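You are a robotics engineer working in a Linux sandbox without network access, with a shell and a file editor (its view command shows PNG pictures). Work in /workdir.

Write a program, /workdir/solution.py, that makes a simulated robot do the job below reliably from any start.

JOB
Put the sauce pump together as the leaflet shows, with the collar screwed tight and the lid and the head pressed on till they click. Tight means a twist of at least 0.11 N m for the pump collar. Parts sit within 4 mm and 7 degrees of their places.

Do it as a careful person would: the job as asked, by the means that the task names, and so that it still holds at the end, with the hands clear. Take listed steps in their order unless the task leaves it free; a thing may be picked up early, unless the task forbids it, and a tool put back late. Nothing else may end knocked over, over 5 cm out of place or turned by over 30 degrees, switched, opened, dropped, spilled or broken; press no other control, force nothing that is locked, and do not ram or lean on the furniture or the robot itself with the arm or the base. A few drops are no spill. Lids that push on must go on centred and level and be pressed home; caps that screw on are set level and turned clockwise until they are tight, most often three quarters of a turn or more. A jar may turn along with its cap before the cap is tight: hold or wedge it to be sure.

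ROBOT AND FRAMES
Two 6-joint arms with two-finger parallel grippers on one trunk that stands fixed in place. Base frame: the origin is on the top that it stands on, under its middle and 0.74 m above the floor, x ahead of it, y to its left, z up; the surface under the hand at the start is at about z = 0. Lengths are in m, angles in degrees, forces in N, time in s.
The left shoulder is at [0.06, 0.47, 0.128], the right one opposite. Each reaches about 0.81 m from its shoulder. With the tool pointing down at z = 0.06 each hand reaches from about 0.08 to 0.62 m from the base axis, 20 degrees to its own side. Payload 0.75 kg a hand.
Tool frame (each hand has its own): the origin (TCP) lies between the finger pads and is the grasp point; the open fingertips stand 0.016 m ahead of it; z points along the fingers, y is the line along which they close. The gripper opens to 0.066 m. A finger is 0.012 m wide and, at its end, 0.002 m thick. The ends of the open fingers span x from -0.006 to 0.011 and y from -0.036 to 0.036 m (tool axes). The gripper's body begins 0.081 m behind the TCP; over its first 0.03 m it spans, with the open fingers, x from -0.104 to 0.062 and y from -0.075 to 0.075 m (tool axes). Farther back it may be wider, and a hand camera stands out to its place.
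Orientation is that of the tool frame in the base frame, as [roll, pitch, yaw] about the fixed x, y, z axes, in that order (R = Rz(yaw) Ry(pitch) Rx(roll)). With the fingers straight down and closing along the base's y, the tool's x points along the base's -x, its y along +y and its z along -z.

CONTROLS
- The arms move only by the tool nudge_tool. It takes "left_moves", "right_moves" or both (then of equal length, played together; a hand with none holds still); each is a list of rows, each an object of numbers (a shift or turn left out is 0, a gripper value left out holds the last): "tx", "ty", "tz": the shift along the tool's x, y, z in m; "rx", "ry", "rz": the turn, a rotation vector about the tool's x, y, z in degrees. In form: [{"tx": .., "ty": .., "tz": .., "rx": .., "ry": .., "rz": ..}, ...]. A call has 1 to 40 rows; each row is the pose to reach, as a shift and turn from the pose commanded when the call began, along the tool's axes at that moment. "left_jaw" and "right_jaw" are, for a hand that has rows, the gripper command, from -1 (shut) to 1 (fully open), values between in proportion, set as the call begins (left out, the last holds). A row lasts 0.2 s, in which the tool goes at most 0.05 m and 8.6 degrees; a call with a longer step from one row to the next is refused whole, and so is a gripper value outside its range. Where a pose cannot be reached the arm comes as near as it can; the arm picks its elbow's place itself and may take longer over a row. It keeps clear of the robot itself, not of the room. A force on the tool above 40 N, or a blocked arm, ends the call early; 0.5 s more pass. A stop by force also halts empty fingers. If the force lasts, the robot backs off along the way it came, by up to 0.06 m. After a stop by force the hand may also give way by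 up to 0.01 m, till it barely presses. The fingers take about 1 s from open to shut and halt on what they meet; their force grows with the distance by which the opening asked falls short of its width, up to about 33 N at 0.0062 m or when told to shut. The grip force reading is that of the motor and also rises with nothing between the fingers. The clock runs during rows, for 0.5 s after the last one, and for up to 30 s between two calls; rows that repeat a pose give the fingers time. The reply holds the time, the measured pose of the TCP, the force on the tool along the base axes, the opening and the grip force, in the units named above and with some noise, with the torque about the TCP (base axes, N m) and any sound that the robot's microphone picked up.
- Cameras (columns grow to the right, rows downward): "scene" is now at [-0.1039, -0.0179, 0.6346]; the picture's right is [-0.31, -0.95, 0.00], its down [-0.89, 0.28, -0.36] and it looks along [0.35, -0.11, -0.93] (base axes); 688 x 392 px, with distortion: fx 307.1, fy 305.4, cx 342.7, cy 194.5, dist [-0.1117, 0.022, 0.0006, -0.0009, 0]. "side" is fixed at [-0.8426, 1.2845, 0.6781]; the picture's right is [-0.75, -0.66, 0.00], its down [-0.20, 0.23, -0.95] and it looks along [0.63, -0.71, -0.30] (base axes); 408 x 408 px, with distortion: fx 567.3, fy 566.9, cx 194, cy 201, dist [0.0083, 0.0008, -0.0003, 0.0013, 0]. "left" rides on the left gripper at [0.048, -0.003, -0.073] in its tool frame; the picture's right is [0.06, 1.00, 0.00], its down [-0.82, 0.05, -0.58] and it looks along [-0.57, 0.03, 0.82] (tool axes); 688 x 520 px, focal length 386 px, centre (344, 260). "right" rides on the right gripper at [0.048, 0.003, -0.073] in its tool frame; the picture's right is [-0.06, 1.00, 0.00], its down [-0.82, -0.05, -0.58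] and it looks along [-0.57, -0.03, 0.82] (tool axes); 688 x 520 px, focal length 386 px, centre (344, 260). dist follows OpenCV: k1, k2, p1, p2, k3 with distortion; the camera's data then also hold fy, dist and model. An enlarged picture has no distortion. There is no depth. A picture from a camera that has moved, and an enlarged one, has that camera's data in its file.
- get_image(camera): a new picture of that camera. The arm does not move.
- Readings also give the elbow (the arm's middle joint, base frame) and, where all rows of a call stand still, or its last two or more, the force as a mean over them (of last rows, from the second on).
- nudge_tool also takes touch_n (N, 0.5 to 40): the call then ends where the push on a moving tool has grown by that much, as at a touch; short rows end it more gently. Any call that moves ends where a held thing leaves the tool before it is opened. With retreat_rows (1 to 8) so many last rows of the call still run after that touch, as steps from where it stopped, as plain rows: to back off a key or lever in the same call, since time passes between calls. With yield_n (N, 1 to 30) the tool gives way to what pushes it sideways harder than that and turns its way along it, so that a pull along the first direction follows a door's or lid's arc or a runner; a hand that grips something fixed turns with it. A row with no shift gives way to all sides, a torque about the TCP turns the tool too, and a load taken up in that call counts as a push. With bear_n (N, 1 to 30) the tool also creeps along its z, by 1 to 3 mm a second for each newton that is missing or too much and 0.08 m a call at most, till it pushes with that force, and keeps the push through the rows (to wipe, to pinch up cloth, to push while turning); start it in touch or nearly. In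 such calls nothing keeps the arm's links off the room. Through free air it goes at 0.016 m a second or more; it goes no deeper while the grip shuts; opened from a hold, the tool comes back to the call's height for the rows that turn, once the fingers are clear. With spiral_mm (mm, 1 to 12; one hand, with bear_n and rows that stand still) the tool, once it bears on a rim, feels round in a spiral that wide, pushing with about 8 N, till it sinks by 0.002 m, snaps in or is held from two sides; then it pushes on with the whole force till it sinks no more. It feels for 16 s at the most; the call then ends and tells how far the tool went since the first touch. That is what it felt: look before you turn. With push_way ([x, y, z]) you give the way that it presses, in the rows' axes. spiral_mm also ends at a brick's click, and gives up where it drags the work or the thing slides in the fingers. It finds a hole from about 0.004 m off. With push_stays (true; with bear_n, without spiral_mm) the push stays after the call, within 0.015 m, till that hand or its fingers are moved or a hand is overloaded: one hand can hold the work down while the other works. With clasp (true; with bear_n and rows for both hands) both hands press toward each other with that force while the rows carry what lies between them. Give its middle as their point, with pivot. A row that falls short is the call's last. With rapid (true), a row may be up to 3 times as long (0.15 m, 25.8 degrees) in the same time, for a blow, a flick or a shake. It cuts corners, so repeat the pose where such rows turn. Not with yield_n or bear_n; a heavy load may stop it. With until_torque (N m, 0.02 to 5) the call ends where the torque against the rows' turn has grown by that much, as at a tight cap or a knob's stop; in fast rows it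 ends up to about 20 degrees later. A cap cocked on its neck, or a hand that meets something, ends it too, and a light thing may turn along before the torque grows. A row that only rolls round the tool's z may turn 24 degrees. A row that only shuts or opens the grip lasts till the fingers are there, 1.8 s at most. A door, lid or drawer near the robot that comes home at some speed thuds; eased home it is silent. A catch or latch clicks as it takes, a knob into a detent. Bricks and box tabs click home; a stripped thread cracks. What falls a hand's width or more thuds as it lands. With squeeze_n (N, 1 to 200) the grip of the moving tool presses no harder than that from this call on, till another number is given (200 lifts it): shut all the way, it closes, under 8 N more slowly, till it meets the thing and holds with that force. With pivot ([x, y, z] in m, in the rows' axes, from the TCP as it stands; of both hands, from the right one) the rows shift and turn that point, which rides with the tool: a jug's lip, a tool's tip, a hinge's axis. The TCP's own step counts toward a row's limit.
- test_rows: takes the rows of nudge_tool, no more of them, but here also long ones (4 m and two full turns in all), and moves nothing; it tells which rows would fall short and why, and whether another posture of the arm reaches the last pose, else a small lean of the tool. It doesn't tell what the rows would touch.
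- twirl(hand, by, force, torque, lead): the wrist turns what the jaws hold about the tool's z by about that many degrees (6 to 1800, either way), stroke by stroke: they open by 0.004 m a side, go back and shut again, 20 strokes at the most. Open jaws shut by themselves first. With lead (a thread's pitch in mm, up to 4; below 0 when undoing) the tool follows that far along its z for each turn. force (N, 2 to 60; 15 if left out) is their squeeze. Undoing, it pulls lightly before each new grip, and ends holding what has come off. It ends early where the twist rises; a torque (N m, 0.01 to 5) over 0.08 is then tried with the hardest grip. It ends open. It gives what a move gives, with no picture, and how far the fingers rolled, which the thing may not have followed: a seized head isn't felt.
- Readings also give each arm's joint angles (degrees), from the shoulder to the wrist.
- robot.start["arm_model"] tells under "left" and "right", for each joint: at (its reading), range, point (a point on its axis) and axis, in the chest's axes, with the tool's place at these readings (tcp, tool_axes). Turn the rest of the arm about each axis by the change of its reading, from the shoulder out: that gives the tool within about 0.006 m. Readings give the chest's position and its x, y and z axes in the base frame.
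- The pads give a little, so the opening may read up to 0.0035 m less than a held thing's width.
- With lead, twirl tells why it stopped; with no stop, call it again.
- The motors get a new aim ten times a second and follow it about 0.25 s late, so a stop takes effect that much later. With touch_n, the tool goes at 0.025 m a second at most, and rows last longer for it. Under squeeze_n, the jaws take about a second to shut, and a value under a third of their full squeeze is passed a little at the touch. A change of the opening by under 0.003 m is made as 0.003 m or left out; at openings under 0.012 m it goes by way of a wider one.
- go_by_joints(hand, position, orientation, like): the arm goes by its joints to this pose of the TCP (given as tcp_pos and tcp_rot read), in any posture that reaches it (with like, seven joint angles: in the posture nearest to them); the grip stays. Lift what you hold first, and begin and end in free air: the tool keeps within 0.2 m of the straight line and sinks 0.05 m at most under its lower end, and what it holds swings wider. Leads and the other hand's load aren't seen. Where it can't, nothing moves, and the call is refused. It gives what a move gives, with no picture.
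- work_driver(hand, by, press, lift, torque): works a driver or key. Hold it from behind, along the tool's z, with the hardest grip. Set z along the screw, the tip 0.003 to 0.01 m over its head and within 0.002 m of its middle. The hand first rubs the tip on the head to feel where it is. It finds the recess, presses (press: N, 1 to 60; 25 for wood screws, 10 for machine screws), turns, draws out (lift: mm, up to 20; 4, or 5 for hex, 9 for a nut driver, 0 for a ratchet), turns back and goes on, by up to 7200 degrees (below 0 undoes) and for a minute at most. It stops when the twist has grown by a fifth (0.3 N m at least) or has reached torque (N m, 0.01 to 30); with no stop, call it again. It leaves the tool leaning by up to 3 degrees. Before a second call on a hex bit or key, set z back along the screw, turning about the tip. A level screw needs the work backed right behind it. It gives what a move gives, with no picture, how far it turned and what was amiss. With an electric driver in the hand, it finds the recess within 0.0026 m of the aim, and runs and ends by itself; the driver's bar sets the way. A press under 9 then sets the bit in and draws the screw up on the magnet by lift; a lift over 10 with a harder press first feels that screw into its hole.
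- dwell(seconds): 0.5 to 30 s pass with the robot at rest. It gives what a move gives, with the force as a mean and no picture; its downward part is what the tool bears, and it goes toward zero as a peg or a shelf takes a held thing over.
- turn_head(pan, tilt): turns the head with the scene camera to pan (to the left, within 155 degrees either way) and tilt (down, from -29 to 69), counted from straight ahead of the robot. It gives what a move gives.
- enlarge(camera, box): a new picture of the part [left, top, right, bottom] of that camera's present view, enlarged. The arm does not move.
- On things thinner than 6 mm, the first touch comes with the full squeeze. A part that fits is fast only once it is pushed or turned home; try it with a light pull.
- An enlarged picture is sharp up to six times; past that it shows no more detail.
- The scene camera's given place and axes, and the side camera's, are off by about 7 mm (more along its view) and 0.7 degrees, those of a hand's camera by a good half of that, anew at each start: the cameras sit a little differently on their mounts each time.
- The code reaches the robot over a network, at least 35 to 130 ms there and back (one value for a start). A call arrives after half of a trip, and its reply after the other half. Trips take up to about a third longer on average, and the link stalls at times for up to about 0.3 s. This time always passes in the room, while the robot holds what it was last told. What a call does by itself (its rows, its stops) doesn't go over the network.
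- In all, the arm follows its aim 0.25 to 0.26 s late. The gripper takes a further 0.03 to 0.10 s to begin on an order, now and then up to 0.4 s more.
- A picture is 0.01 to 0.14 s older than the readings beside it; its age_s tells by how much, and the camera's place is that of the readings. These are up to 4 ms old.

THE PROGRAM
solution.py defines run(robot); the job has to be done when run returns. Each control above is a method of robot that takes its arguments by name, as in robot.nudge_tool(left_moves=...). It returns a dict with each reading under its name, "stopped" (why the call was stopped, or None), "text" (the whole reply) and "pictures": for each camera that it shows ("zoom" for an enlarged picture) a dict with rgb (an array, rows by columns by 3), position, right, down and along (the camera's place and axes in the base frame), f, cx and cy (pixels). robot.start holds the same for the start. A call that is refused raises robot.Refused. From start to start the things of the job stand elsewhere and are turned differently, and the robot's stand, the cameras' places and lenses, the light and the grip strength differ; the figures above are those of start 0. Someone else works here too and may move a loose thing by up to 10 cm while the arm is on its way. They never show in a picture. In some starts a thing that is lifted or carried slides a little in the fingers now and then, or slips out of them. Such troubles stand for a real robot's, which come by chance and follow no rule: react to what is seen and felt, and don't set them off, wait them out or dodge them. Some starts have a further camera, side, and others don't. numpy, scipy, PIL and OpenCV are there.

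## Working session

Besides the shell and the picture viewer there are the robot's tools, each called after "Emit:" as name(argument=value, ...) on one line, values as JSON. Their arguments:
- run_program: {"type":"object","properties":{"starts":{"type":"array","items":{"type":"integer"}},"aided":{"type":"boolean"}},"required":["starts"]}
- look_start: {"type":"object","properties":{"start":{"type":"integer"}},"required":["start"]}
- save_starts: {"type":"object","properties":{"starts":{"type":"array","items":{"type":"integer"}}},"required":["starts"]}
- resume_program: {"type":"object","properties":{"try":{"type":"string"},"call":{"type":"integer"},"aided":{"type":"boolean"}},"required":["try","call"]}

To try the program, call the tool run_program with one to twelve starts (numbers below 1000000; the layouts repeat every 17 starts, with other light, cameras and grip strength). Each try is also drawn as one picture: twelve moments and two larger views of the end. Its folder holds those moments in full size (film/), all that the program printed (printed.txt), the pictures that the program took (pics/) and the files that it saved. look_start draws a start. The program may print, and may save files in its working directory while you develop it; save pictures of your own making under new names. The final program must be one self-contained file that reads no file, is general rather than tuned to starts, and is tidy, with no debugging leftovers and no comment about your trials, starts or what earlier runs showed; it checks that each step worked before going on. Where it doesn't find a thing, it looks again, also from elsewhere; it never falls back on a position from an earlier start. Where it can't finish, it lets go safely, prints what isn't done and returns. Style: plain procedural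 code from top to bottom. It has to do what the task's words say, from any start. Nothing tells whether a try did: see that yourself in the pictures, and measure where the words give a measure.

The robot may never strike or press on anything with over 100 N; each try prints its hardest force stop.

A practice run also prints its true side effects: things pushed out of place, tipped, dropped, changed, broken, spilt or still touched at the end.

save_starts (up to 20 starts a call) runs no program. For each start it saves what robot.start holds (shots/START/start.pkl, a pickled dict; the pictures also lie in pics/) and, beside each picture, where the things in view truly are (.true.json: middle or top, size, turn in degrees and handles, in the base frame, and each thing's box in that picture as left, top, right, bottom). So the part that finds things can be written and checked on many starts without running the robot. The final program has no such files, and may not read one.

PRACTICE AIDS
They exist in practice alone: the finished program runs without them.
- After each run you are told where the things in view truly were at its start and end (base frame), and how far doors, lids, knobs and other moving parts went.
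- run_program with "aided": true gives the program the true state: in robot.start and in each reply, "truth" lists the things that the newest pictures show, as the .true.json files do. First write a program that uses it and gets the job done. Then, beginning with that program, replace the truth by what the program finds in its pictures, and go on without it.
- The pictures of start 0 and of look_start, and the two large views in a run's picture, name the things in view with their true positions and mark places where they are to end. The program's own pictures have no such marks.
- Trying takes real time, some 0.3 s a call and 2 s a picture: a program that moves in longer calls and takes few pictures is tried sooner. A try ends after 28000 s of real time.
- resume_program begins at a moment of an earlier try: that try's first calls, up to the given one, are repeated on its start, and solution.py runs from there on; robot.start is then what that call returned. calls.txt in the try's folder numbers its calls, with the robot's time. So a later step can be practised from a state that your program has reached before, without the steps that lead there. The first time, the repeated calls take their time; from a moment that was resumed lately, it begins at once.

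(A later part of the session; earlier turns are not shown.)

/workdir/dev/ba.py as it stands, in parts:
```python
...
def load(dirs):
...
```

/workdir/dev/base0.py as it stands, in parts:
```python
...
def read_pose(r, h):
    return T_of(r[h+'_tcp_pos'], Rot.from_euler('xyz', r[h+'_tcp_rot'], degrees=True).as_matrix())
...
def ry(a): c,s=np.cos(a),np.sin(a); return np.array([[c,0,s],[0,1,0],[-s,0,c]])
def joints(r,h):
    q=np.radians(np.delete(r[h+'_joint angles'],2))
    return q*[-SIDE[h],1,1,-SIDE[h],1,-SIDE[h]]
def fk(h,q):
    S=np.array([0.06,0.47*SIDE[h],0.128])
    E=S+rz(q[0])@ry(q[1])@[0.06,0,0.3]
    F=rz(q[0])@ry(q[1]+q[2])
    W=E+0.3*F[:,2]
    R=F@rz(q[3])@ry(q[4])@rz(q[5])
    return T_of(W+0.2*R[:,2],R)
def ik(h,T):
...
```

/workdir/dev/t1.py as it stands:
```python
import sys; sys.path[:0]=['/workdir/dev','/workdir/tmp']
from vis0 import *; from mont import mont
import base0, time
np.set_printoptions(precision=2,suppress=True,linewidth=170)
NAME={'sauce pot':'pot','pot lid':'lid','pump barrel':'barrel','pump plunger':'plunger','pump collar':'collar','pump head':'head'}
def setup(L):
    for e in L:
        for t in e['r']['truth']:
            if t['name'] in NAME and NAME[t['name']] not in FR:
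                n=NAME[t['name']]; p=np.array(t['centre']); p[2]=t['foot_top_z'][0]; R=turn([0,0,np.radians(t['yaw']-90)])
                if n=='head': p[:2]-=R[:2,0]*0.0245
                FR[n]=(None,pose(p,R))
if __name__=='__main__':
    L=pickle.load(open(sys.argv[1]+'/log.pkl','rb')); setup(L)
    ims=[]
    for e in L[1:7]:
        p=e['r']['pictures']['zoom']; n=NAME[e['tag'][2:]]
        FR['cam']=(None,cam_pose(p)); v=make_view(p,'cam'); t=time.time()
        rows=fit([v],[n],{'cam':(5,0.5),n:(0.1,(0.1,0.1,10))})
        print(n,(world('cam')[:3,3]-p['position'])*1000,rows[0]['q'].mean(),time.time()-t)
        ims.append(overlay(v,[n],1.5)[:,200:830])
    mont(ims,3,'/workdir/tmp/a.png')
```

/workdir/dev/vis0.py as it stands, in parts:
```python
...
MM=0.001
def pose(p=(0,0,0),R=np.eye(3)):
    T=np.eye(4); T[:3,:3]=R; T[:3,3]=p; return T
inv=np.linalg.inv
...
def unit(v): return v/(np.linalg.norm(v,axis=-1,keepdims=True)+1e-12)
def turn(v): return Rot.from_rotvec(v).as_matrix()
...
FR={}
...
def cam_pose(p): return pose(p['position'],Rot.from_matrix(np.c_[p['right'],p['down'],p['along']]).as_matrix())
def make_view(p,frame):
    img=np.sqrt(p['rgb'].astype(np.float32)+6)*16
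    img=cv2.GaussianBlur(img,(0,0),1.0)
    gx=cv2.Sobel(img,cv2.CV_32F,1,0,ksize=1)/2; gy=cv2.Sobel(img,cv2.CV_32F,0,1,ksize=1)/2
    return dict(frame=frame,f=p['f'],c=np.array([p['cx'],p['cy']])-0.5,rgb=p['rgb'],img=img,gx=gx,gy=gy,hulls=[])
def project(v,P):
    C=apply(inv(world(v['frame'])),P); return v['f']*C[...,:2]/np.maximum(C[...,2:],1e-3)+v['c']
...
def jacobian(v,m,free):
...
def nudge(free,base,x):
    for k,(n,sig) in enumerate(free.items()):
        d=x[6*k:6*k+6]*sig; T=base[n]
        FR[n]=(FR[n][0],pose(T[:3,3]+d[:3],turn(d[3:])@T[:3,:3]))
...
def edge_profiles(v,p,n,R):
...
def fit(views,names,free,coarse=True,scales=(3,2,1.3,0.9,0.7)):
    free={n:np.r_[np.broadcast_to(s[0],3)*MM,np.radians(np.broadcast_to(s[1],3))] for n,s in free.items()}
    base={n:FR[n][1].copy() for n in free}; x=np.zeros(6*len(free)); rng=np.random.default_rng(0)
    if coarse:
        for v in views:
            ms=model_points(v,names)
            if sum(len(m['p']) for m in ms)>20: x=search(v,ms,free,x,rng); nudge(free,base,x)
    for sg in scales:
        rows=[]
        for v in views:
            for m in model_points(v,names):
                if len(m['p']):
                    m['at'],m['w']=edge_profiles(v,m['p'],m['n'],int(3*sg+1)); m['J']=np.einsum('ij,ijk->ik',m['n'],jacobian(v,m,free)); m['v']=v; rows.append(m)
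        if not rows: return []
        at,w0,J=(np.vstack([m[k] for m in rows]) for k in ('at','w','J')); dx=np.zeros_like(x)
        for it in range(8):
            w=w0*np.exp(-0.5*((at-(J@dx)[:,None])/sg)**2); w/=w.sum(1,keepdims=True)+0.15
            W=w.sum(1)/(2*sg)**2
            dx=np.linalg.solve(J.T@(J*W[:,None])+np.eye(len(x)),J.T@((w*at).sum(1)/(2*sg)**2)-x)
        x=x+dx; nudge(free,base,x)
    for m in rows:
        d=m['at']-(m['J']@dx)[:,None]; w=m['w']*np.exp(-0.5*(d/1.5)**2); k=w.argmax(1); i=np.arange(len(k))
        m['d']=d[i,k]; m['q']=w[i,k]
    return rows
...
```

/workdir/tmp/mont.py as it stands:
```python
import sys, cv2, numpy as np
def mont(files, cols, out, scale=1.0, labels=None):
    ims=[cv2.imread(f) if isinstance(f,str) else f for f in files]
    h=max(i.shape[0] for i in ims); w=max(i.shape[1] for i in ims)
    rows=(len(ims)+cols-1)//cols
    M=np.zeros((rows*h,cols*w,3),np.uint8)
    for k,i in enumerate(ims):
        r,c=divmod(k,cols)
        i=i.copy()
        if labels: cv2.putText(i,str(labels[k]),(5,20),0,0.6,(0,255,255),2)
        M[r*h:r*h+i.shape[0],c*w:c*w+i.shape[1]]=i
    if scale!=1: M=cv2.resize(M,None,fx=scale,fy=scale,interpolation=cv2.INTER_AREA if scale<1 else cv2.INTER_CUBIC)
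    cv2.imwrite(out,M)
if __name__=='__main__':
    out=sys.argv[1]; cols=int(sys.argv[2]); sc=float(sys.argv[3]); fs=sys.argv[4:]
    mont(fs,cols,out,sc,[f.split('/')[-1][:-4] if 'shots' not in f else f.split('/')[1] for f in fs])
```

```bash
cd /workdir; python3 tmp/mont.py tmp/a.png 3 0.66 tmp/ov/{11_1,12_1,13_1,15_1,27_1,29_0,31_1,34_1,34_0}.png
cat > dev/err.py <<'EOF'
import sys; sys.path[:0]=['/workdir/dev','/workdir/tmp']
from vis0 import *; import base0
np.set_printoptions(precision=1,suppress=True,linewidth=170)
s,F,G=pickle.load(open('/workdir/tmp/ba.pkl','rb'))
for g in G:
    C=F[g['name']][1]; D=inv(g['read'])@C
    if g['cam']=='zoom': print(g['run'],'scene',D[:3,3]*1000,Rot.from_matrix(D[:3,:3]).as_rotvec(degrees=True)); continue
    h=g['cam']; M=F[g['name']+'t'][1]; Tr=g['read']@M; Tt=C@M; D=inv(Tr)@Tt
    q=base0.joints(g['e']['state'],h); qs=[a for a in base0.ik(h,Tt) if a[4]>0]; q0=[a for a in base0.ik(h,Tr) if a[4]>0]
    print(h[0],np.degrees(q).round(0),'w',(Tt-Tr)[:3,3]*1000,Rot.from_matrix(Tt[:3,:3]@Tr[:3,:3].T).as_rotvec(degrees=True),'dq',np.degrees(qs[0]-q0[0]) if qs and q0 else '')
EOF
python3 dev/err.py | cut -c1-150
```

```text
runs/006_start1 scene [-0.4 -1.7 10.1] [ 0.9  0.2 -0.3]
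r [ 63.  -2.  96.   7.  71. -66.] w [ -1.8 -10.1   4.7] [-1.5  0.2  3.6] dq [-0.8 -0.7 -0.3  0.6  3.  -4.2]
r [ 44.   7. 101.  41.  72. -79.] w [-2.4 -8.8  6. ] [ 1.  -0.1  4. ] dq [-1.1 -0.4 -0.3  0.2  3.3 -3.9]
r [67.  7. 89.  6. 76. -8.] w [-3.7 -4.1  7.2] [-0.8  0.8  3.7] dq [-0.2 -0.1 -1.3  0.9  3.  -3.7]
r [ 85.  -6. 108. -22.  60.  21.] w [-2.1 -4.7  3.3] [-2.3 -0.   2.8] dq [-0.1 -0.3 -0.7  1.3  2.1 -4.3]
r [ 49. -22. 128.  34.  48. -68.] w [-5.4 -7.3  2.2] [-0.5 -0.7  3.8] dq [-1.2 -0.9  0.   0.7  3.3 -4.3]
r [45. 15. 93. 45. 79. 90.] w [ 5.3 -2.   6.9] [ 1.7 -1.1  0.4] dq [-0.8 -0.6 -0.3  0.4  0.2 -1.7]
r [65. 11. 78. 12. 85. 87.] w [5.  1.5 7.7] [0.2 0.2 3.6] dq [-0.8  1.3 -3.2  0.7  2.8 -3.9]
r [ 71.   1.  88.   3.  72. 145.] w [ 9.2 -3.1  6.9] [-0.8 -0.8  3.4] dq [-1.6  0.5 -2.1  0.5  2.4 -5. ]
r [ 73. -19. 124.  -4.  41.  -1.] w [-3.8 -5.8  2.1] [-1.7 -0.6  3.2] dq [-0.2 -0.8 -0.2  1.5  2.3 -4.6]
r [ 63.  10.  76.   8.  91. -33.] w [-2.9 -6.5  8.5] [-0.9  1.   3.7] dq [-0.4 -0.  -1.6  0.6  3.4 -3.6]
r [ 88. -16. 129. -52.  70.  66.] w [-1.8 -3.1  0. ] [-2.7 -0.8  2.3] dq [ 0.7 -0.5  0.7 -0.5  0.6 -2.7]
r [ 88. -14. 120. -51.  77. -79.] w [  4.  -11.3   6.5] [-3.6 -0.   0.8] dq [-0.9 -1.3 -0.   0.4  1.9 -5. ]
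r [ 47.   7.  92.   0.  81. -80.] w [-2.7 -8.   6.3] [-1.2  1.5  3.5] dq [-0.6 -0.3 -0.7  0.2  3.  -4.2]
r [ 52. -24. 121.   3.  82. 101.] w [6.2 1.  6.6] [0.  0.8 3.3] dq [-1.6  1.2 -2.2  0.7  1.7 -4.9]
r [ 20. -20. 116.  18.  95. -89.] w [-3.5 -6.5  7.4] [0.5 1.2 3.9] dq [-1.2  0.3 -1.3 -0.1  3.5 -4.3]
r [ 25. -15. 111.  16.  86.  97.] w [3.  0.7 3.8] [ 0.4 -1.2  3.7] dq [ 0.   0.4 -1.1 -0.2  0.5 -3.7]
r [  9.  -8. 107.  28.  94.  87.] w [1.7 3.2 5.7] [ 0.5 -2.4  3.7] dq [ 0.9 -0.  -1.4 -0.5  0.4 -2.9]
l [-51.  17.  87. -39.  70. 112.] w [ 4.4 14.3 -0.1] [ 2.4  0.4 -4.2] dq [ 1.4  1.  -2.2  1.8  5.7  2.2]
l [-43.  17.  89. -48.  75. 122.] w [ 3.9 13.1  0. ] [ 1.5 -0.8 -5.3] dq [ 1.2  1.3 -2.8  2.7  5.5  2.7]
l [ -57.   -1.  121.  -66.   32. -103.] w [-2.4  8.   2.2] [ 1.1 -1.4 -6. ] dq [ 2.  -0.  -1.2  3.4  6.1  2.5]
l [-76.  25.  61.   2.  89. -50.] w [ 7.5 10.9  8.4] [ 3.9 -0.8 -3.1] dq [ 0.5  1.  -3.4  1.5  5.7  4.1]
l [-47.  20.  79. -47.  82. -79.] w [ 4.8 11.   2.7] [ 1.5 -0.8 -5.1] dq [ 0.9  1.7 -3.9  2.3  6.   2. ]
l [ -64.   -7.  122.  -42.   24. -132.] w [-0.4  9.   0.2] [ 2.5 -1.5 -5.5] dq [ 2.1 -0.3 -1.   0.3  6.1  5.6]
l [-43.   8. 103. -51.  68.  74.] w [-6.4 16.7  1.2] [ 1.4 -0.8 -2.5] dq [ 0.8 -1.9  1.5  2.3  2.4  1.1]
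l [-69.  30.  51. -10.  94. -90.] w [9.2 7.3 8.4] [ 4.9  0.2 -1.4] dq [  0.7   4.8 -10.2   1.2  10.2   0.7]
l [ -56.    8.   93.  -33.   60. -154.] w [ 5.  11.6  1.3] [ 2.6 -1.3 -4.9] dq [ 1.3  0.8 -2.4  1.9  5.6  3.6]
l [-54. -25. 146.  30.  20. 105.] w [3.3 9.7 0.9] [ 5.4 -1.1  0.9] dq [-1.3  0.2 -1.5  3.9  6.4 -1.7]
l [ -44.  -24.  121.   -9.   58. -121.] w [3.7 9.3 1.7] [ 4.2  0.4 -4.1] dq [ 1.4  1.5 -2.6  0.9  5.   5.1]
l [-64. -16. 139.  46.  33.  87.] w [ 9.2 10.6  6.2] [ 5.  -1.9 -0.9] dq [ 1.  -0.2 -1.3 -0.4  4.   5.7]
l [-18. -15. 127. -33.  89. 101.] w [ 3.  12.3  5.1] [ 1.2  1.1 -5.2] dq [ 1.   2.  -2.9  3.1  4.8  3.5]
l [-29. -28. 134. -30.  79.  82.] w [ 2.5 14.2  3. ] [ 2.2  0.6 -5.2] dq [ 2.   1.6 -2.2  2.8  5.1  4.7]
l [-111.  -22.  149.   64.   46. -139.] w [12.9  6.7  9.7] [ 1.6 -4.4 -1.6] dq [ 1.1 -2.5  0.6  0.4  2.1  6.1]
l [-80. -29. 127.   8.  56. 140.] w [12.7 14.3  2.9] [ 3.7 -2.  -3.2] dq [ 3.3 -0.7 -0.8 -0.7  3.9  7.8]
l [-29.  -5. 141. -66.  65. 157.] w [-0.8 10.9  3.4] [-0.6 -0.4 -5.7] dq [ 2.2  1.2 -2.1  4.4  5.3  2.6]
runs/006_start18 scene [-3.4 -5.2 -3. ] [ 0.5 -0.9 -0.3]
r [ 63.  -2.  96.   7.  71. -66.] w [ 0.2 -5.  -1.4] [-1.2  0.4  3.1] dq [-0.8  0.2 -0.2  0.8  1.8 -3.8]
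r [ 44.   6. 102.  41.  72. -79.] w [-2.3 -2.2  0.6] [0.8 0.1 3.5] dq [-0.4  0.6 -0.6  0.5  2.2 -3.4]
r [67.  7. 89.  6. 76. -8.] w [ 0.1 -2.5 -0.2] [-0.9  0.6  3.1] dq [-0.4  0.5 -0.7  0.6  1.6 -3.5]
r [ 86.  -6. 108. -22.  60.  22.] w [ 4.  -3.2 -1.7] [-2.  -0.2  2.2] dq [-1.   0.1 -0.1  1.   0.7 -4.1]
r [ 49. -22. 128.  34.  48. -68.] w [-2.4 -1.  -1.9] [-0.4 -0.5  3.2] dq [-0.6  0.5 -0.2  1.1  1.8 -4.1]
r [45. 15. 93. 45. 79. 90.] w [ 0.1 -2.3  0.3] [ 1.2 -0.5  1.8] dq [-0.4 -0.   0.2  0.3  0.6 -2.6]
r [65. 11. 78. 12. 86. 88.] w [ 3.7 -3.  -0.4] [-0.3  0.2  3. ] dq [-0.8  0.5 -0.6  0.4  1.2 -3.6]
r [ 71.   2.  88.   3.  72. 145.] w [ 5.1 -5.2 -1.2] [-1.1 -0.6  2.8] dq [-1.   0.   0.   0.3  1.  -4. ]
r [ 73. -19. 124.  -4.  41.  -1.] w [ 1.7 -2.1 -3.2] [-1.4 -0.6  2.6] dq [-1.   0.4 -0.1  1.7  0.8 -4.8]
r [ 63.  11.  76.   8.  91. -33.] w [-0.4 -4.   0.5] [-0.7  0.8  3.1] dq [-0.4  0.3 -0.5  0.5  1.8 -3.3]
r [ 88. -16. 129. -52.  70.  66.] w [ 6.1 -5.4 -1.7] [-2.3 -1.3  2.1] dq [-0.9 -0.6  1.5 -1.5 -0.8 -2.6]
r [ 88. -14. 120. -52.  77. -79.] w [ 7.3 -7.3 -0.8] [-3.2  0.1  0.3] dq [-1.6 -0.1  0.2  0.3  0.6 -3.7]
r [ 47.   7.  92.  -0.  81. -80.] w [-1.3 -4.1 -1.4] [-1.1  1.4  3. ] dq [-0.4  0.5 -0.4  0.2  1.7 -3.4]
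r [ 52. -25. 121.   3.  82. 101.] w [ 3.6 -4.8 -2.3] [-0.3  0.8  2.8] dq [-1.9  0.4  0.2  0.6  0.5 -4.8]
r [ 20. -21. 116.  18.  95. -89.] w [-3.1 -2.   0.4] [0.5 1.1 3.3] dq [-0.3  0.6 -0.3  0.2  1.7 -3.3]
r [ 25. -14. 110.  16.  86.  97.] w [-2.4 -2.3 -3.7] [ 0.1 -1.   3.2] dq [ 0.1 -0.5  1.1 -0.5 -0.6 -3.4]
r [ 10.  -9. 106.  28.  94.  88.] w [ 1.6 -1.  -1.4] [ 0.8 -0.   3. ] dq [-0.3  1.2 -0.7  0.1  1.1 -3.3]
l [-51.  16.  87. -38.  70. 112.] w [ -0.8   4.5 -10.9] [ 1.6 -0.7 -5.4] dq [ 0.   2.1 -1.7  1.6  3.3  3.8]
l [-43.  17.  89. -48.  75. 122.] w [-3.6  1.9 -9.6] [ 1.1 -0.9 -5.5] dq [-0.5  2.2 -2.1  2.   3.2  3.1]
l [ -57.   -1.  121.  -65.   32. -104.] w [-6.4 -3.2 -9.5] [ 1.  -1.6 -6.2] dq [ 0.3  2.4 -1.5  0.8  3.9  5. ]
l [-76.  25.  62.   2.  88. -50.] w [12.2 11.  -7.5] [ 3.8 -1.  -3.4] dq [ 1.   0.9 -0.1  1.6  2.5  4.7]
l [-46.  20.  79. -47.  83. -79.] w [ -3.5   6.1 -10.4] [ 1.3 -0.9 -5.5] dq [-0.3  1.7 -1.4  2.1  3.4  3.4]
l [ -64.   -8.  122.  -42.   24. -131.] w [ -2.4  -1.9 -11.9] [ 2.4 -1.7 -5.8] dq [ 0.9  2.3 -1.2 -2.   3.6  7.9]
l [-42.   8. 103. -51.  69.  75.] w [-10.3   4.7  -9.3] [ 1.1 -1.  -2.7] dq [-0.9 -0.3  1.6  1.4  0.1  1.8]
l [-69.  29.  52. -10.  94. -90.] w [ 8.4 11.2 -9. ] [ 3.3 -0.7 -3.9] dq [ 0.7  0.9 -0.1  1.6  2.7  4.4]
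l [ -56.    8.   93.  -33.   60. -154.] w [ -1.1   4.3 -12.4] [ 2.4 -1.4 -5.3] dq [ 0.   1.7 -1.   1.5  2.9  4.2]
l [-54. -25. 146.  30.  20. 106.] w [ 12.9   3.3 -11.9] [ 5.2 -1.4 -2.9] dq [ 2.3  3.6 -1.2 -0.1 -0.3  6.8]
l [ -44.  -24.  122.   -9.   57. -121.] w [  5.4   5.8 -14.5] [ 4.2  0.4 -4.4] dq [ 1.2  2.6 -0.4  0.6  1.6  5.7]
l [-64. -16. 139.  45.  33.  87.] w [15.8  3.3 -7.3] [ 5.  -1.8  1.6] dq [ 0.6  4.1 -2.2  3.7  3.4 -1.3]
l [-18. -15. 127. -33.  89. 102.] w [-3.5  3.6 -7.2] [ 0.8  0.9 -5.4] dq [-1.1  2.2 -0.5  2.1  1.5  3.5]
l [-29. -28. 134. -31.  79.  82.] w [ -0.7   5.4 -10.4] [ 1.9  0.5 -5.5] dq [-0.4  2.7 -0.3  2.   1.3  4.5]
l [-111.  -22.  149.   64.   46. -139.] w [24.2 -0.8  0. ] [ 1.7 -4.7 -1.7] dq [ 5.3 -0.   1.2  4.4 -2.2  4.3]
l [-80. -29. 127.   7.  56. 141.] w [ 13.4   7.2 -12. ] [ 3.7 -2.1 -3.5] dq [ 3.1  1.2  0.7 -0.5  0.5  7.5]
l [-29.  -5. 141. -66.  65. 157.] w [-7.5 -2.7 -3.2] [-0.9 -0.6 -5.8] dq [-1.2  2.4 -1.6  1.6  2.5  3.5]
```

View /workdir/tmp/a.png

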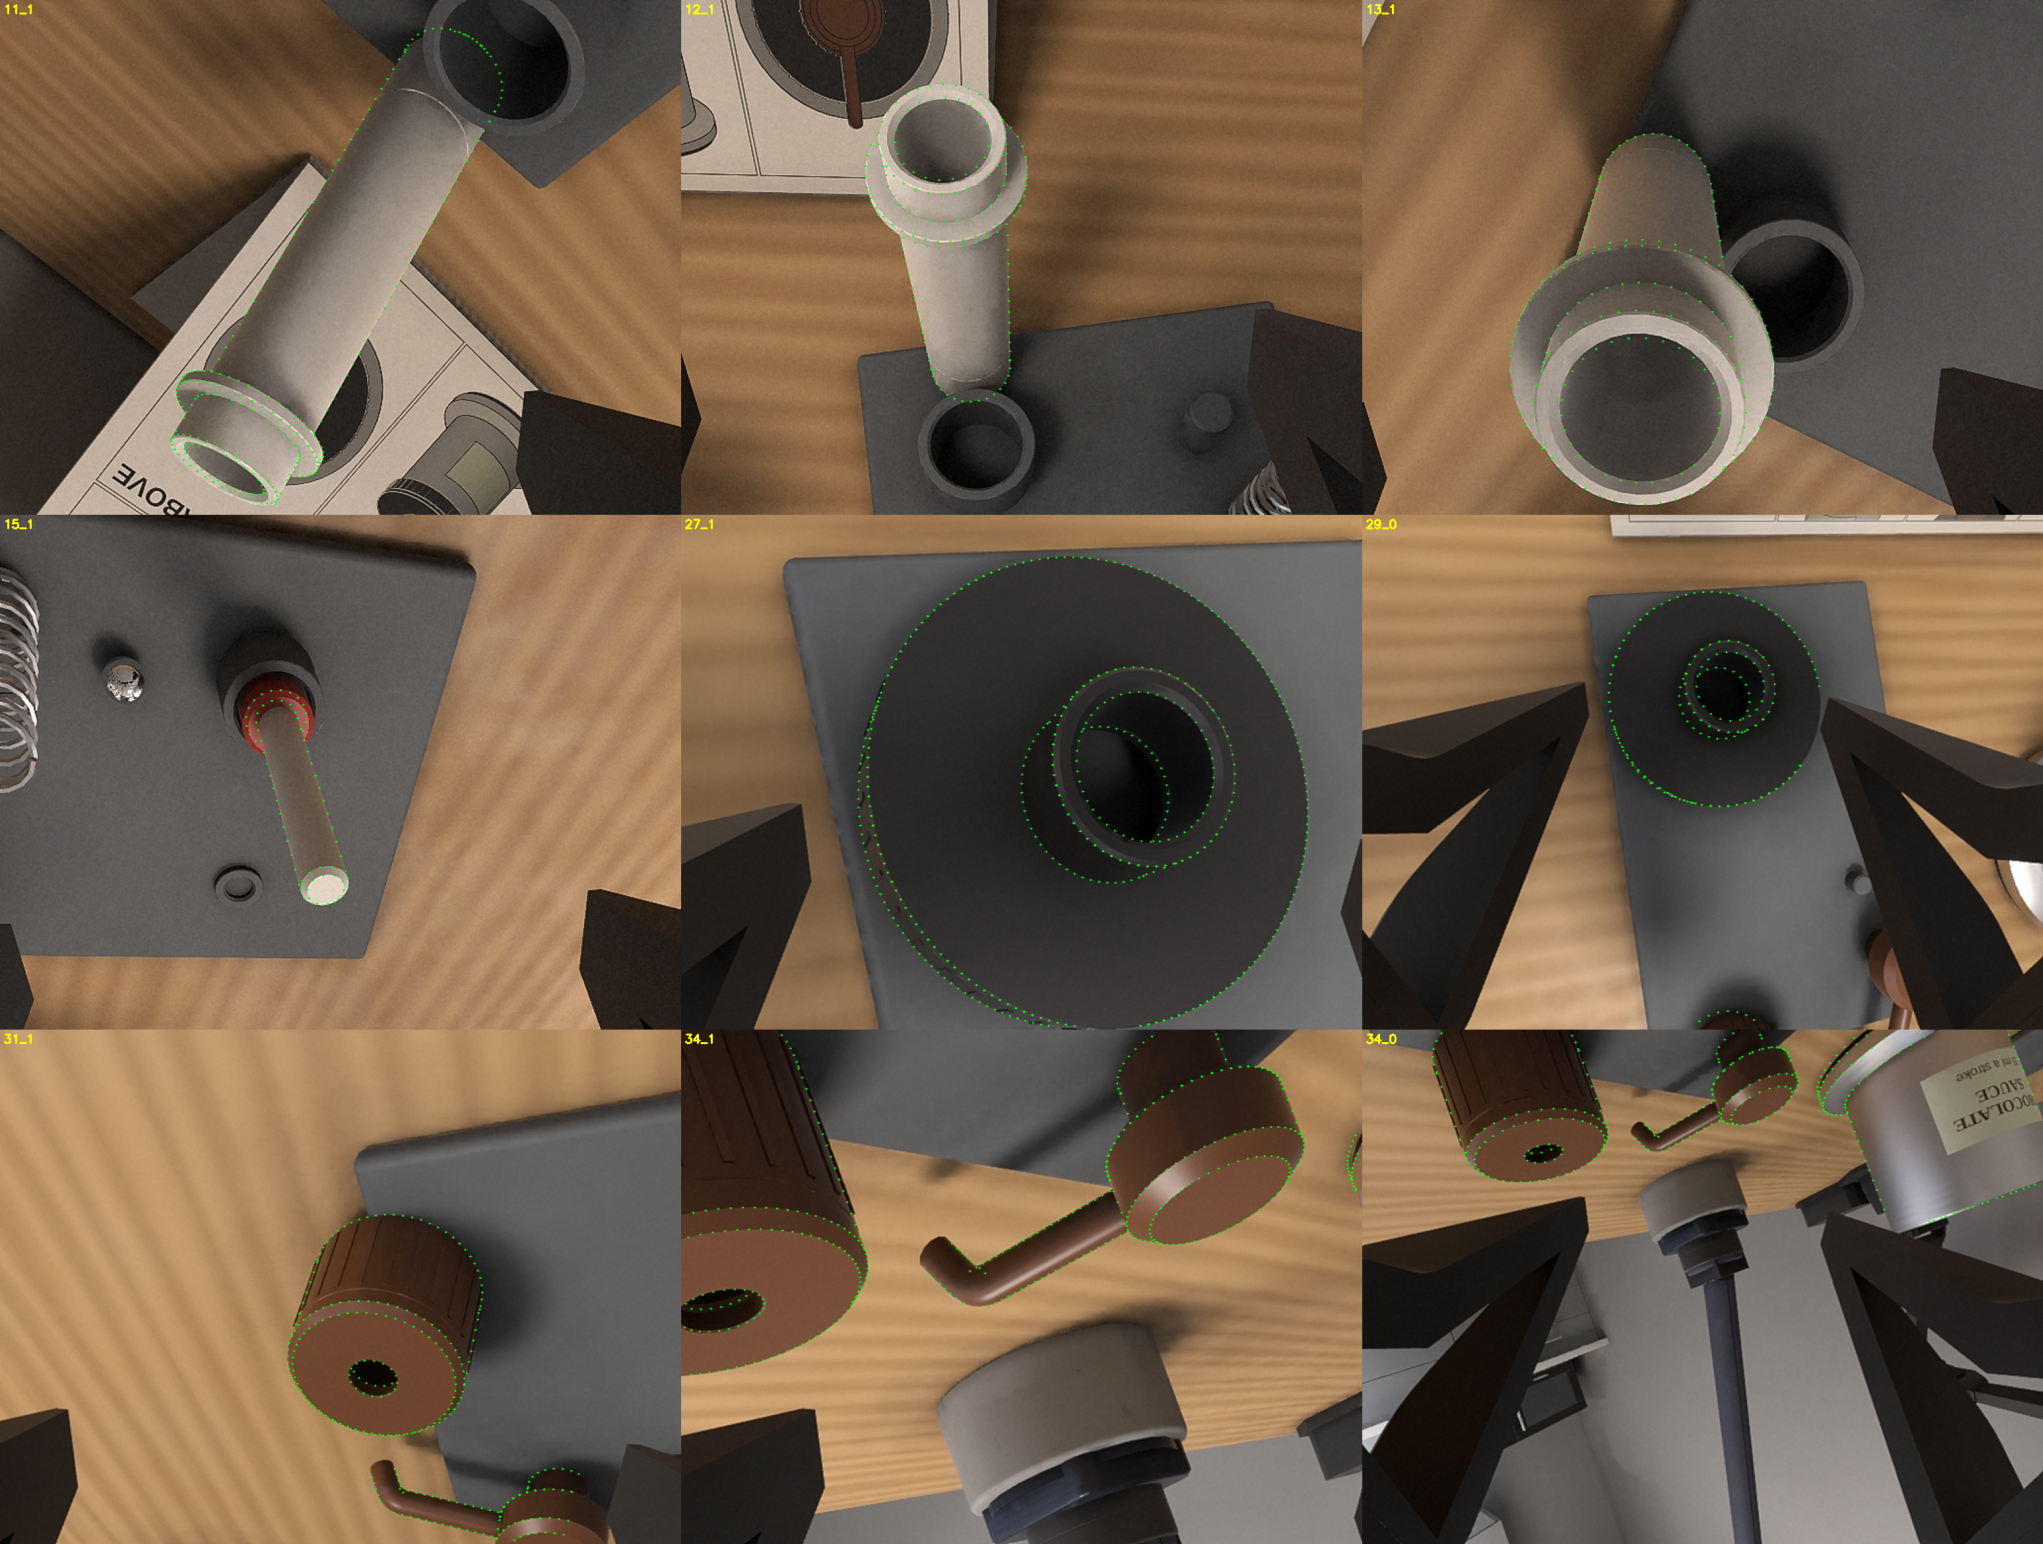

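```bash
cd /workdir
cat > dev/err2.py <<'EOF'
import sys; sys.path[:0]=['/workdir/dev','/workdir/tmp']
from vis0 import *; import base0
from scipy.optimize import least_squares
np.set_printoptions(precision=2,suppress=True,linewidth=170)
s,F,G=pickle.load(open('/workdir/tmp/ba.pkl','rb'))
def grav(h,q):
    def U(q):
        T=base0.fk(h,q); E=base0.ry(q[1])@[0.06,0,0.3]; W=T[:3,3]-0.2*T[:3,2]
        return 9.81*(0.8*0.7*E[2]+0.7*(E[2]+0.5*(W[2]-0.128-E[2]))+0.9*((T@[-0.012,0,-0.11,1])[2]))
    return np.array([(U(q+1e-4*e)-U(q))/1e-4 for e in np.eye(6)])
for run in sorted({g['run'] for g in G}):
  for h in ('right','left'):
    gs=[g for g in G if g['run']==run and g['cam']==h]
    D=[]
    for g in gs:
        M=F[g['name']+'t'][1]; Tr=g['read']@M; q=[a for a in base0.ik(h,Tr) if a[4]>0][0]
        qc=[a for a in base0.ik(h,g['e']['cmd'][h]) if a[4]>0][0]
        D.append((q,M,F[g['name']][1],grav(h,q),np.sign(qc-q)))
    for mode in range(4):
        def res(x,raw=False):
            out=[]
            for q,M,C,tau,sg in D:
                dq=np.radians(x[:6]+(mode in(1,3))*x[12:18]*tau+(mode>1)*x[18:24]*sg)
                P=base0.fk(h,q+dq)@inv(M)@pose(x[6:9]*MM,turn(np.radians(x[9:12])))@M; Tt=C@M
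                out.append(np.r_[(Tt-P)[:3,3]*1000,Rot.from_matrix(Tt[:3,:3]@P[:3,:3].T).as_rotvec(degrees=True)])
            out=np.array(out)
            if raw: return out
            return np.r_[(out/[1,1,1,.3,.3,.3]).ravel(),x/np.r_[[3]*6,[3]*3,[.4]*3,[1]*6,[1]*6]]
        o=least_squares(res,np.zeros(24),loss='soft_l1'); r=res(o.x,True)
        print(run[-7:],h,mode,'rms',np.sqrt((r**2).mean(0)),'off',o.x[:6],'mount',o.x[6:12], *(['g',o.x[12:18]] if mode in(1,3) else []),*(['b',o.x[18:]] if mode>1 else []))
EOF
python3 dev/err2.py
```

```text
_start1 right 0 rms [1.64 1.46 1.11 0.31 0.49 0.66] off [-0.54  0.02 -0.48  0.14  1.57 -3.59] mount [ 3.83  0.87 -4.21  0.06  0.88  0.2 ]
_start1 right 1 rms [1.6  1.44 0.84 0.36 0.49 0.63] off [-0.54  0.27  1.16  0.13  1.53 -3.59] mount [ 3.85  0.87 -4.48  0.06  0.89  0.2 ] g [ 0.    0.04  0.44  0.23 -0.43  0.03]
_start1 right 2 rms [1.7  1.61 1.01 0.29 0.46 0.66] off [-0.58  0.02 -0.51  0.12  1.6  -3.68] mount [ 3.89  0.9  -4.01  0.08  0.84  0.2 ] b [ 0.03  0.03  0.06  0.1   0.1  -0.11]
_start1 right 3 rms [1.65 1.57 0.82 0.31 0.45 0.61] off [-0.57  0.18  1.31  0.1   1.52 -3.67] mount [ 3.88  0.85 -4.22  0.07  0.85  0.2 ] g [ 0.    0.03  0.49  0.21 -0.66 -0.01] b [ 0.03  0.01  0.06  0.08  0.12 -0.12]
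_start1 left 0 rms [3.19 2.16 2.26 0.46 0.49 1.2 ] off [ 0.54  0.9  -0.85  1.92  3.38  2.95] mount [-0.84  3.4  -7.62  0.16  0.07  0.1 ]
_start1 left 1 rms [3.16 2.42 0.86 0.52 0.56 1.18] off [ 0.48  1.79 -1.05  1.88  3.56  2.89] mount [-1.15  3.64 -7.43  0.17  0.2   0.21] g [-0.    0.15  0.03 -0.8   0.09  0.15]
_start1 left 2 rms [3.17 2.22 2.47 0.44 0.47 1.15] off [ 0.55  0.99 -1.03  1.95  3.49  3.04] mount [-0.77  3.8  -7.24  0.15  0.15  0.17] b [-0.02  0.14 -0.03  0.26  0.06 -0.25]
_start1 left 3 rms [3.21 2.46 0.94 0.5  0.5  1.16] off [ 0.47  1.9  -1.17  1.95  3.55  2.94] mount [-1.11  4.07 -7.74  0.22  0.21  0.22] g [-0.    0.15  0.02 -0.45  0.09  0.03] b [-0.03  0.05 -0.    0.13  0.09 -0.36]
start18 right 0 rms [1.51 0.79 1.08 0.25 0.47 0.36] off [-0.57  0.04 -0.28  0.15  1.48 -3.28] mount [ 0.64 -1.    2.42 -0.1   0.51  0.21]
start18 right 1 rms [1.37 0.86 0.66 0.36 0.43 0.33] off [-0.58  0.44  1.71  0.12  1.44 -3.3 ] mount [ 0.78 -0.85  1.89 -0.08  0.5   0.2 ] g [ 0.    0.07  0.53  0.43 -0.4   0.13]
start18 right 2 rms [1.54 0.76 1.   0.26 0.43 0.36] off [-0.59  0.03 -0.32  0.11  1.56 -3.36] mount [ 0.72 -1.14  2.75 -0.08  0.48  0.2 ] b [ 0.04  0.08  0.08  0.09  0.07 -0.07]
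start18 right 3 rms [1.44 0.8  0.68 0.34 0.4  0.32] off [-0.59  0.34  1.47  0.08  1.49 -3.35] mount [ 0.78 -0.94  2.2  -0.07  0.48  0.19] g [-0.    0.05  0.47  0.38 -0.3   0.16] b [ 0.04  0.05  0.06  0.08  0.06 -0.06]
start18 left 0 rms [3.28 1.77 2.19 0.44 0.41 1.2 ] off [ 0.55  0.98 -0.93  1.79  3.34  3.72] mount [ 1.3  -4.32  6.46  0.08  0.09  0.1 ]
start18 left 1 rms [3.03 2.24 0.85 0.48 0.48 1.17] off [ 0.53  2.02 -0.94  1.78  3.66  3.72] mount [ 1.08 -4.05  6.99  0.12  0.28  0.23] g [ 0.    0.16  0.11 -0.91  0.31  0.11]
start18 left 2 rms [2.9  1.9  2.12 0.4  0.48 1.2 ] off [ 0.63  0.97 -1.08  1.9   3.5   3.63] mount [ 1.31 -4.2   7.43  0.01  0.07  0.08] b [ 0.06  0.04 -0.05  0.33 -0.09 -0.17]
start18 left 3 rms [2.85 2.21 0.84 0.45 0.47 1.22] off [ 0.57  2.14 -0.85  1.86  3.64  3.57] mount [ 1.23 -3.8   6.81  0.12  0.28  0.22] g [ 0.    0.16  0.16 -0.7   0.51  0.05] b [ 0.12 -0.02 -0.04  0.15  0.04 -0.2 ]
```

```bash
cd /workdir; python3 - <<'EOF'
import cv2,sys,numpy as np
sys.path.insert(0,'tmp')
from mont import mont
def c(f,x,y,w,h,s): return cv2.resize(cv2.imread(f)[y:y+h,x:x+w],None,fx=s,fy=s,interpolation=cv2.INTER_CUBIC)
def g(im,k=0.55): return (255*(im/255.)**k).astype(np.uint8)
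import glob
a=[c('runs/003_start0/pics/006_zoom.png',230,70,240,260,2.7),c('runs/003_start13/pics/006_zoom.png',260,90,180,195,3.6),c('runs/006_start1/pics/062_zoom.png',200,160,200,216,3.2)]
a+=[g(c('shots/1/pics/000_left.png',0,100,344,372,1.88)),g(c('shots/0/pics/000_left.png',344,100,344,372,1.88)),g(c('runs/005_start1/pics/059_right.png',172,100,344,372,1.88))]
mont(a,3,'tmp/a.png')
EOF
```

```text
(no output)
```

View /workdir/tmp/a.png

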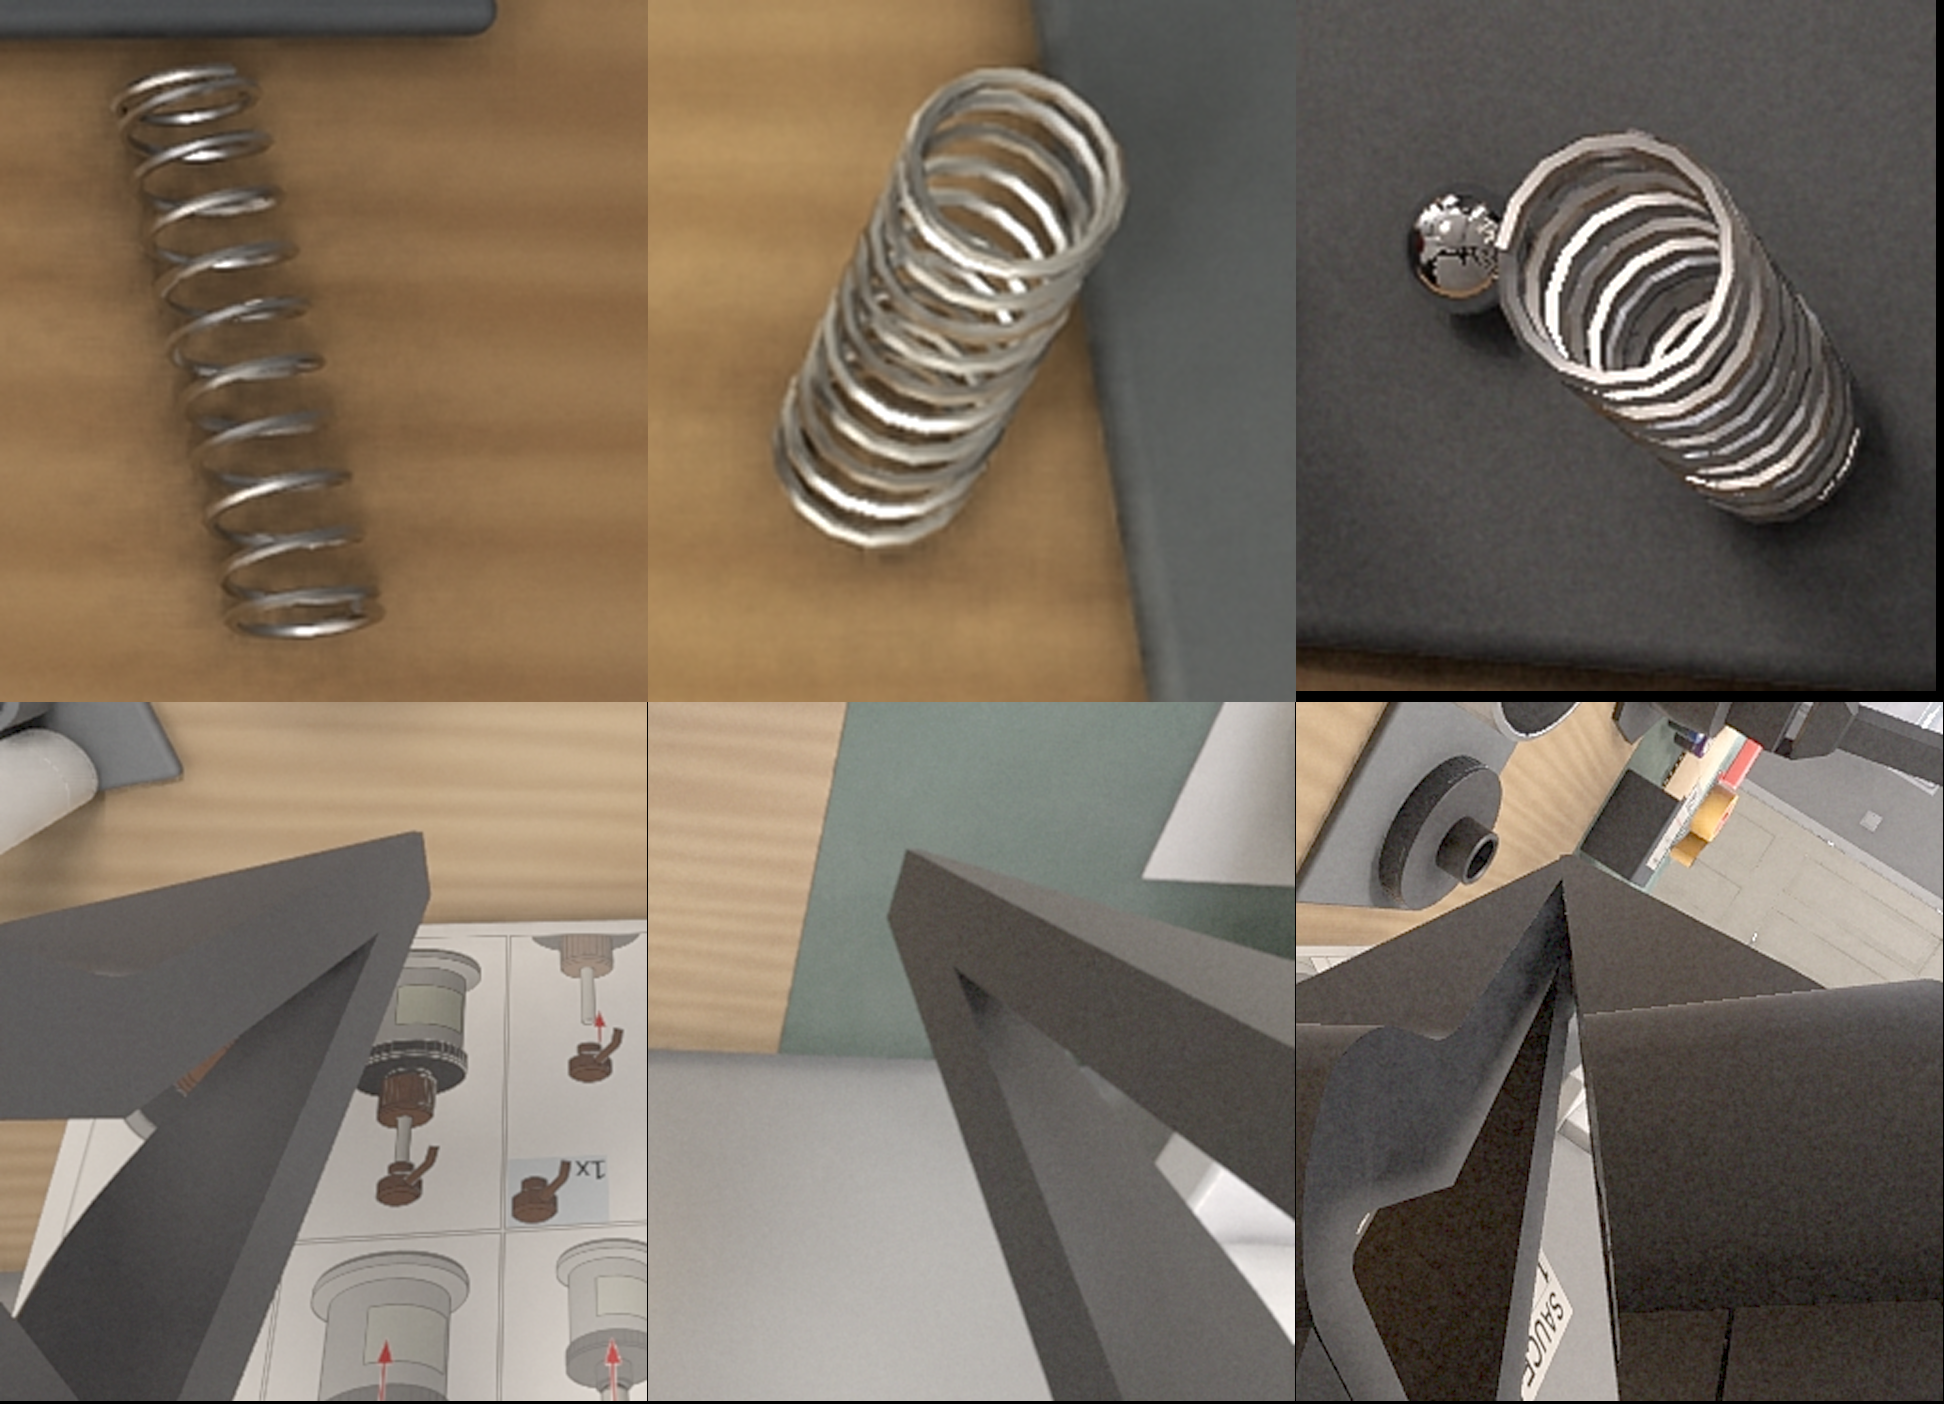

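```bash
cd /workdir; cat > dev/fing.py <<'EOF'
import sys; sys.path[:0]=['/workdir/dev','/workdir/tmp']
from vis0 import *; import vis0, base0; from mont import mont
np.set_printoptions(precision=2,suppress=True,linewidth=170)
s=dict(ax=7.,az=16.,bx=-6.,bz=16.,cx=-22.,dx=20.,oy=2.,ex=20.,ey=18.)
def lines(s,w):
    g=s; A=(g['ax'],0,g['az']); B=(g['bx'],0,g['bz']); C=(g['cx'],0,-40); D=(g['dx'],0,-25); A2=(g['ax'],g['oy'],g['az']); E=(g['ex'],g['ey'],-25)
    L=np.array([(A,B),(B,C),(A,D),(A2,E)],float)*MM+[0,w/2,0]
    return np.concatenate([L,L*[1,-1,1]])
CNT=[10,40,20,30]*2
def pts(s,w):
    L=lines(s,w); P=[];D=[]
    for (a,b),k in zip(L,CNT):
        u=(np.arange(k)+0.5)/k; P.append(a+u[:,None]*(b-a)); D.append(np.tile(unit(b-a),(k,1)))
    return np.vstack(P),np.vstack(D)
def mp(v,names,spacing=6,others=None):
    P,D=pts(s,v['w']); p=project(v,P); t=unit(project(v,P+1e-4*D)-p); ok=(p>3).all(1)&(p<[684,516]).all(1)
    return [dict(name='tool',X=P[ok],p=p[ok],n=t[ok,::-1]*[1,-1],ok=ok)]
vis0.model_points=mp
FR['tool']=(None,np.eye(4)); V=[]
import glob
for d in sorted(glob.glob('/workdir/shots/*')):
    st=pickle.load(open(d+'/start.pkl','rb'))
    for h in ('left','right'):
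        p=st['pictures'][h]; n=d[15:]+h; FR[n]=(None,inv(base0.read_pose(st,h))@cam_pose(p)); v=make_view(p,n); v['w']=st[h+'_width']; v['M']=FR[n][1].copy(); V.append(v)
print([ (V[k]['M'][:3,3]*1000, Rot.from_matrix(V[k]['M'][:3,:3]).as_rotvec(degrees=True)) for k in range(4)])
print(np.mean([v['M'] for v in V[::2]],0).round(5).tolist(),np.mean([v['M'] for v in V[1::2]],0).round(5).tolist())
keys=list(s)
for rnd in range(3):
  for v in V: FR[v['frame']]=(None,v['M'].copy()); fit([v],[],{v['frame']:(4,0.4)},scales=(6,4,3,2))
  for sg in [8,6,4,3,2,1.5,1,1][rnd*2:]:
    n=len(keys)+6*len(V); H=np.zeros((n,n)); b=np.zeros(n); qq=[]
    for k,v in enumerate(V):
        m=mp(v,[])[0]; at,w0=edge_profiles(v,m['p'],m['n'],int(3*sg+1)); w=w0*np.exp(-0.5*(at/sg)**2); qq.append(w.max(1).mean()); w/=w.sum(1,keepdims=True)+0.15
        J=np.einsum('ij,ijk->ik',m['n'],jacobian(v,m,{v['frame']:np.ones(6)*1e-3}))
        Js=np.array([((project(v,pts({**s,q:s[q]+0.1},v['w'])[0][m['ok']])-m['p'])*m['n']).sum(1)/0.1 for q in keys]).T
        J=np.c_[Js,J]; idx=np.r_[np.arange(len(keys)),len(keys)+6*k+np.arange(6)]
        H[np.ix_(idx,idx)]+=J.T@(J*w.sum(1)[:,None])/4; b[idx]+=J.T@(w*at).sum(1)/4
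        pr=np.r_[[1/16]*3,[1/49]*3]; H[idx[-6:],idx[-6:]]+=pr; T=FR[v['frame']][1]
        b[idx[-6:]]-=pr*1000*np.r_[(T-v['M'])[:3,3],Rot.from_matrix(T[:3,:3]@v['M'][:3,:3].T).as_rotvec()]
    dx=np.linalg.solve(H+0.01*np.eye(n),b)
    for j,q in enumerate(keys): s[q]+=dx[j]
    f={v['frame']:np.ones(6)*1e-3 for v in V}; nudge(f,{k:FR[k][1].copy() for k in f},dx[len(keys):])
  print({k:round(float(x),2) for k,x in s.items()},np.mean(qq),np.min(qq))
E=np.array([np.r_[(FR[v['frame']][1]-v['M'])[:3,3]*1000,Rot.from_matrix(FR[v['frame']][1][:3,:3]@v['M'][:3,:3].T).as_rotvec(degrees=True)] for v in V])
print(E[::2].mean(0),E[::2].std(0),E[1::2].mean(0),E[1::2].std(0),np.abs(E).max(0))
for v,e in zip(V,E):
    if v['frame'] in('1left','1right','18left','18right'): print(v['frame'],e)
ims=[]
for v in V[:4]:
    im=(255*(v['rgb'][:,:,::-1]/255.)**0.6).astype(np.uint8).copy()
    for p in mp(v,[])[0]['p']: cv2.circle(im,tuple(int(a) for a in p*8),8,(0,255,0),-1,cv2.LINE_AA,3)
    ims.append(im[100:])
mont(ims,2,'/workdir/tmp/a.png')
EOF
```

```text
(no output)
```

Emit:
save_starts(starts=[17,18,19,20,21,22,23,24,25,26,27,28,29,30,31,32,33])

```text
shots/17: start.pkl, pics/000_scene.true.json, pics/000_right.true.json, pics/000_left.true.json, pics/000_side.true.json
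shots/18: start.pkl, pics/000_scene.true.json, pics/000_right.true.json, pics/000_left.true.json, pics/000_side.true.json
shots/19: start.pkl, pics/000_scene.true.json, pics/000_right.true.json, pics/000_left.true.json, pics/000_side.true.json
shots/20: start.pkl, pics/000_scene.true.json, pics/000_right.true.json, pics/000_left.true.json, pics/000_side.true.json
shots/21: start.pkl, pics/000_scene.true.json, pics/000_right.true.json, pics/000_left.true.json, pics/000_side.true.json
shots/22: start.pkl, pics/000_scene.true.json, pics/000_right.true.json, pics/000_left.true.json, pics/000_side.true.json
shots/23: start.pkl, pics/000_scene.true.json, pics/000_right.true.json, pics/000_left.true.json, pics/000_side.true.json
shots/24: start.pkl, pics/000_scene.true.json, pics/000_right.true.json, pics/000_left.true.json, pics/000_side.true.json
shots/25: start.pkl, pics/000_scene.true.json, pics/000_right.true.json, pics/000_left.true.json, pics/000_side.true.json
shots/26: start.pkl, pics/000_scene.true.json, pics/000_right.true.json, pics/000_left.true.json, pics/000_side.true.json
shots/27: start.pkl, pics/000_scene.true.json, pics/000_right.true.json, pics/000_left.true.json, pics/000_side.true.json
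shots/28: start.pkl, pics/000_scene.true.json, pics/000_right.true.json, pics/000_left.true.json, pics/000_side.true.json
shots/29: start.pkl, pics/000_scene.true.json, pics/000_right.true.json, pics/000_left.true.json, pics/000_side.true.json
shots/30: start.pkl, pics/000_scene.true.json, pics/000_right.true.json, pics/000_left.true.json, pics/000_side.true.json
shots/31: start.pkl, pics/000_scene.true.json, pics/000_right.true.json, pics/000_left.true.json, pics/000_side.true.json
shots/32: start.pkl, pics/000_scene.true.json, pics/000_right.true.json, pics/000_left.true.json, pics/000_side.true.json
shots/33: start.pkl, pics/000_scene.true.json, pics/000_right.true.json, pics/000_left.true.json, pics/000_side.true.json
```

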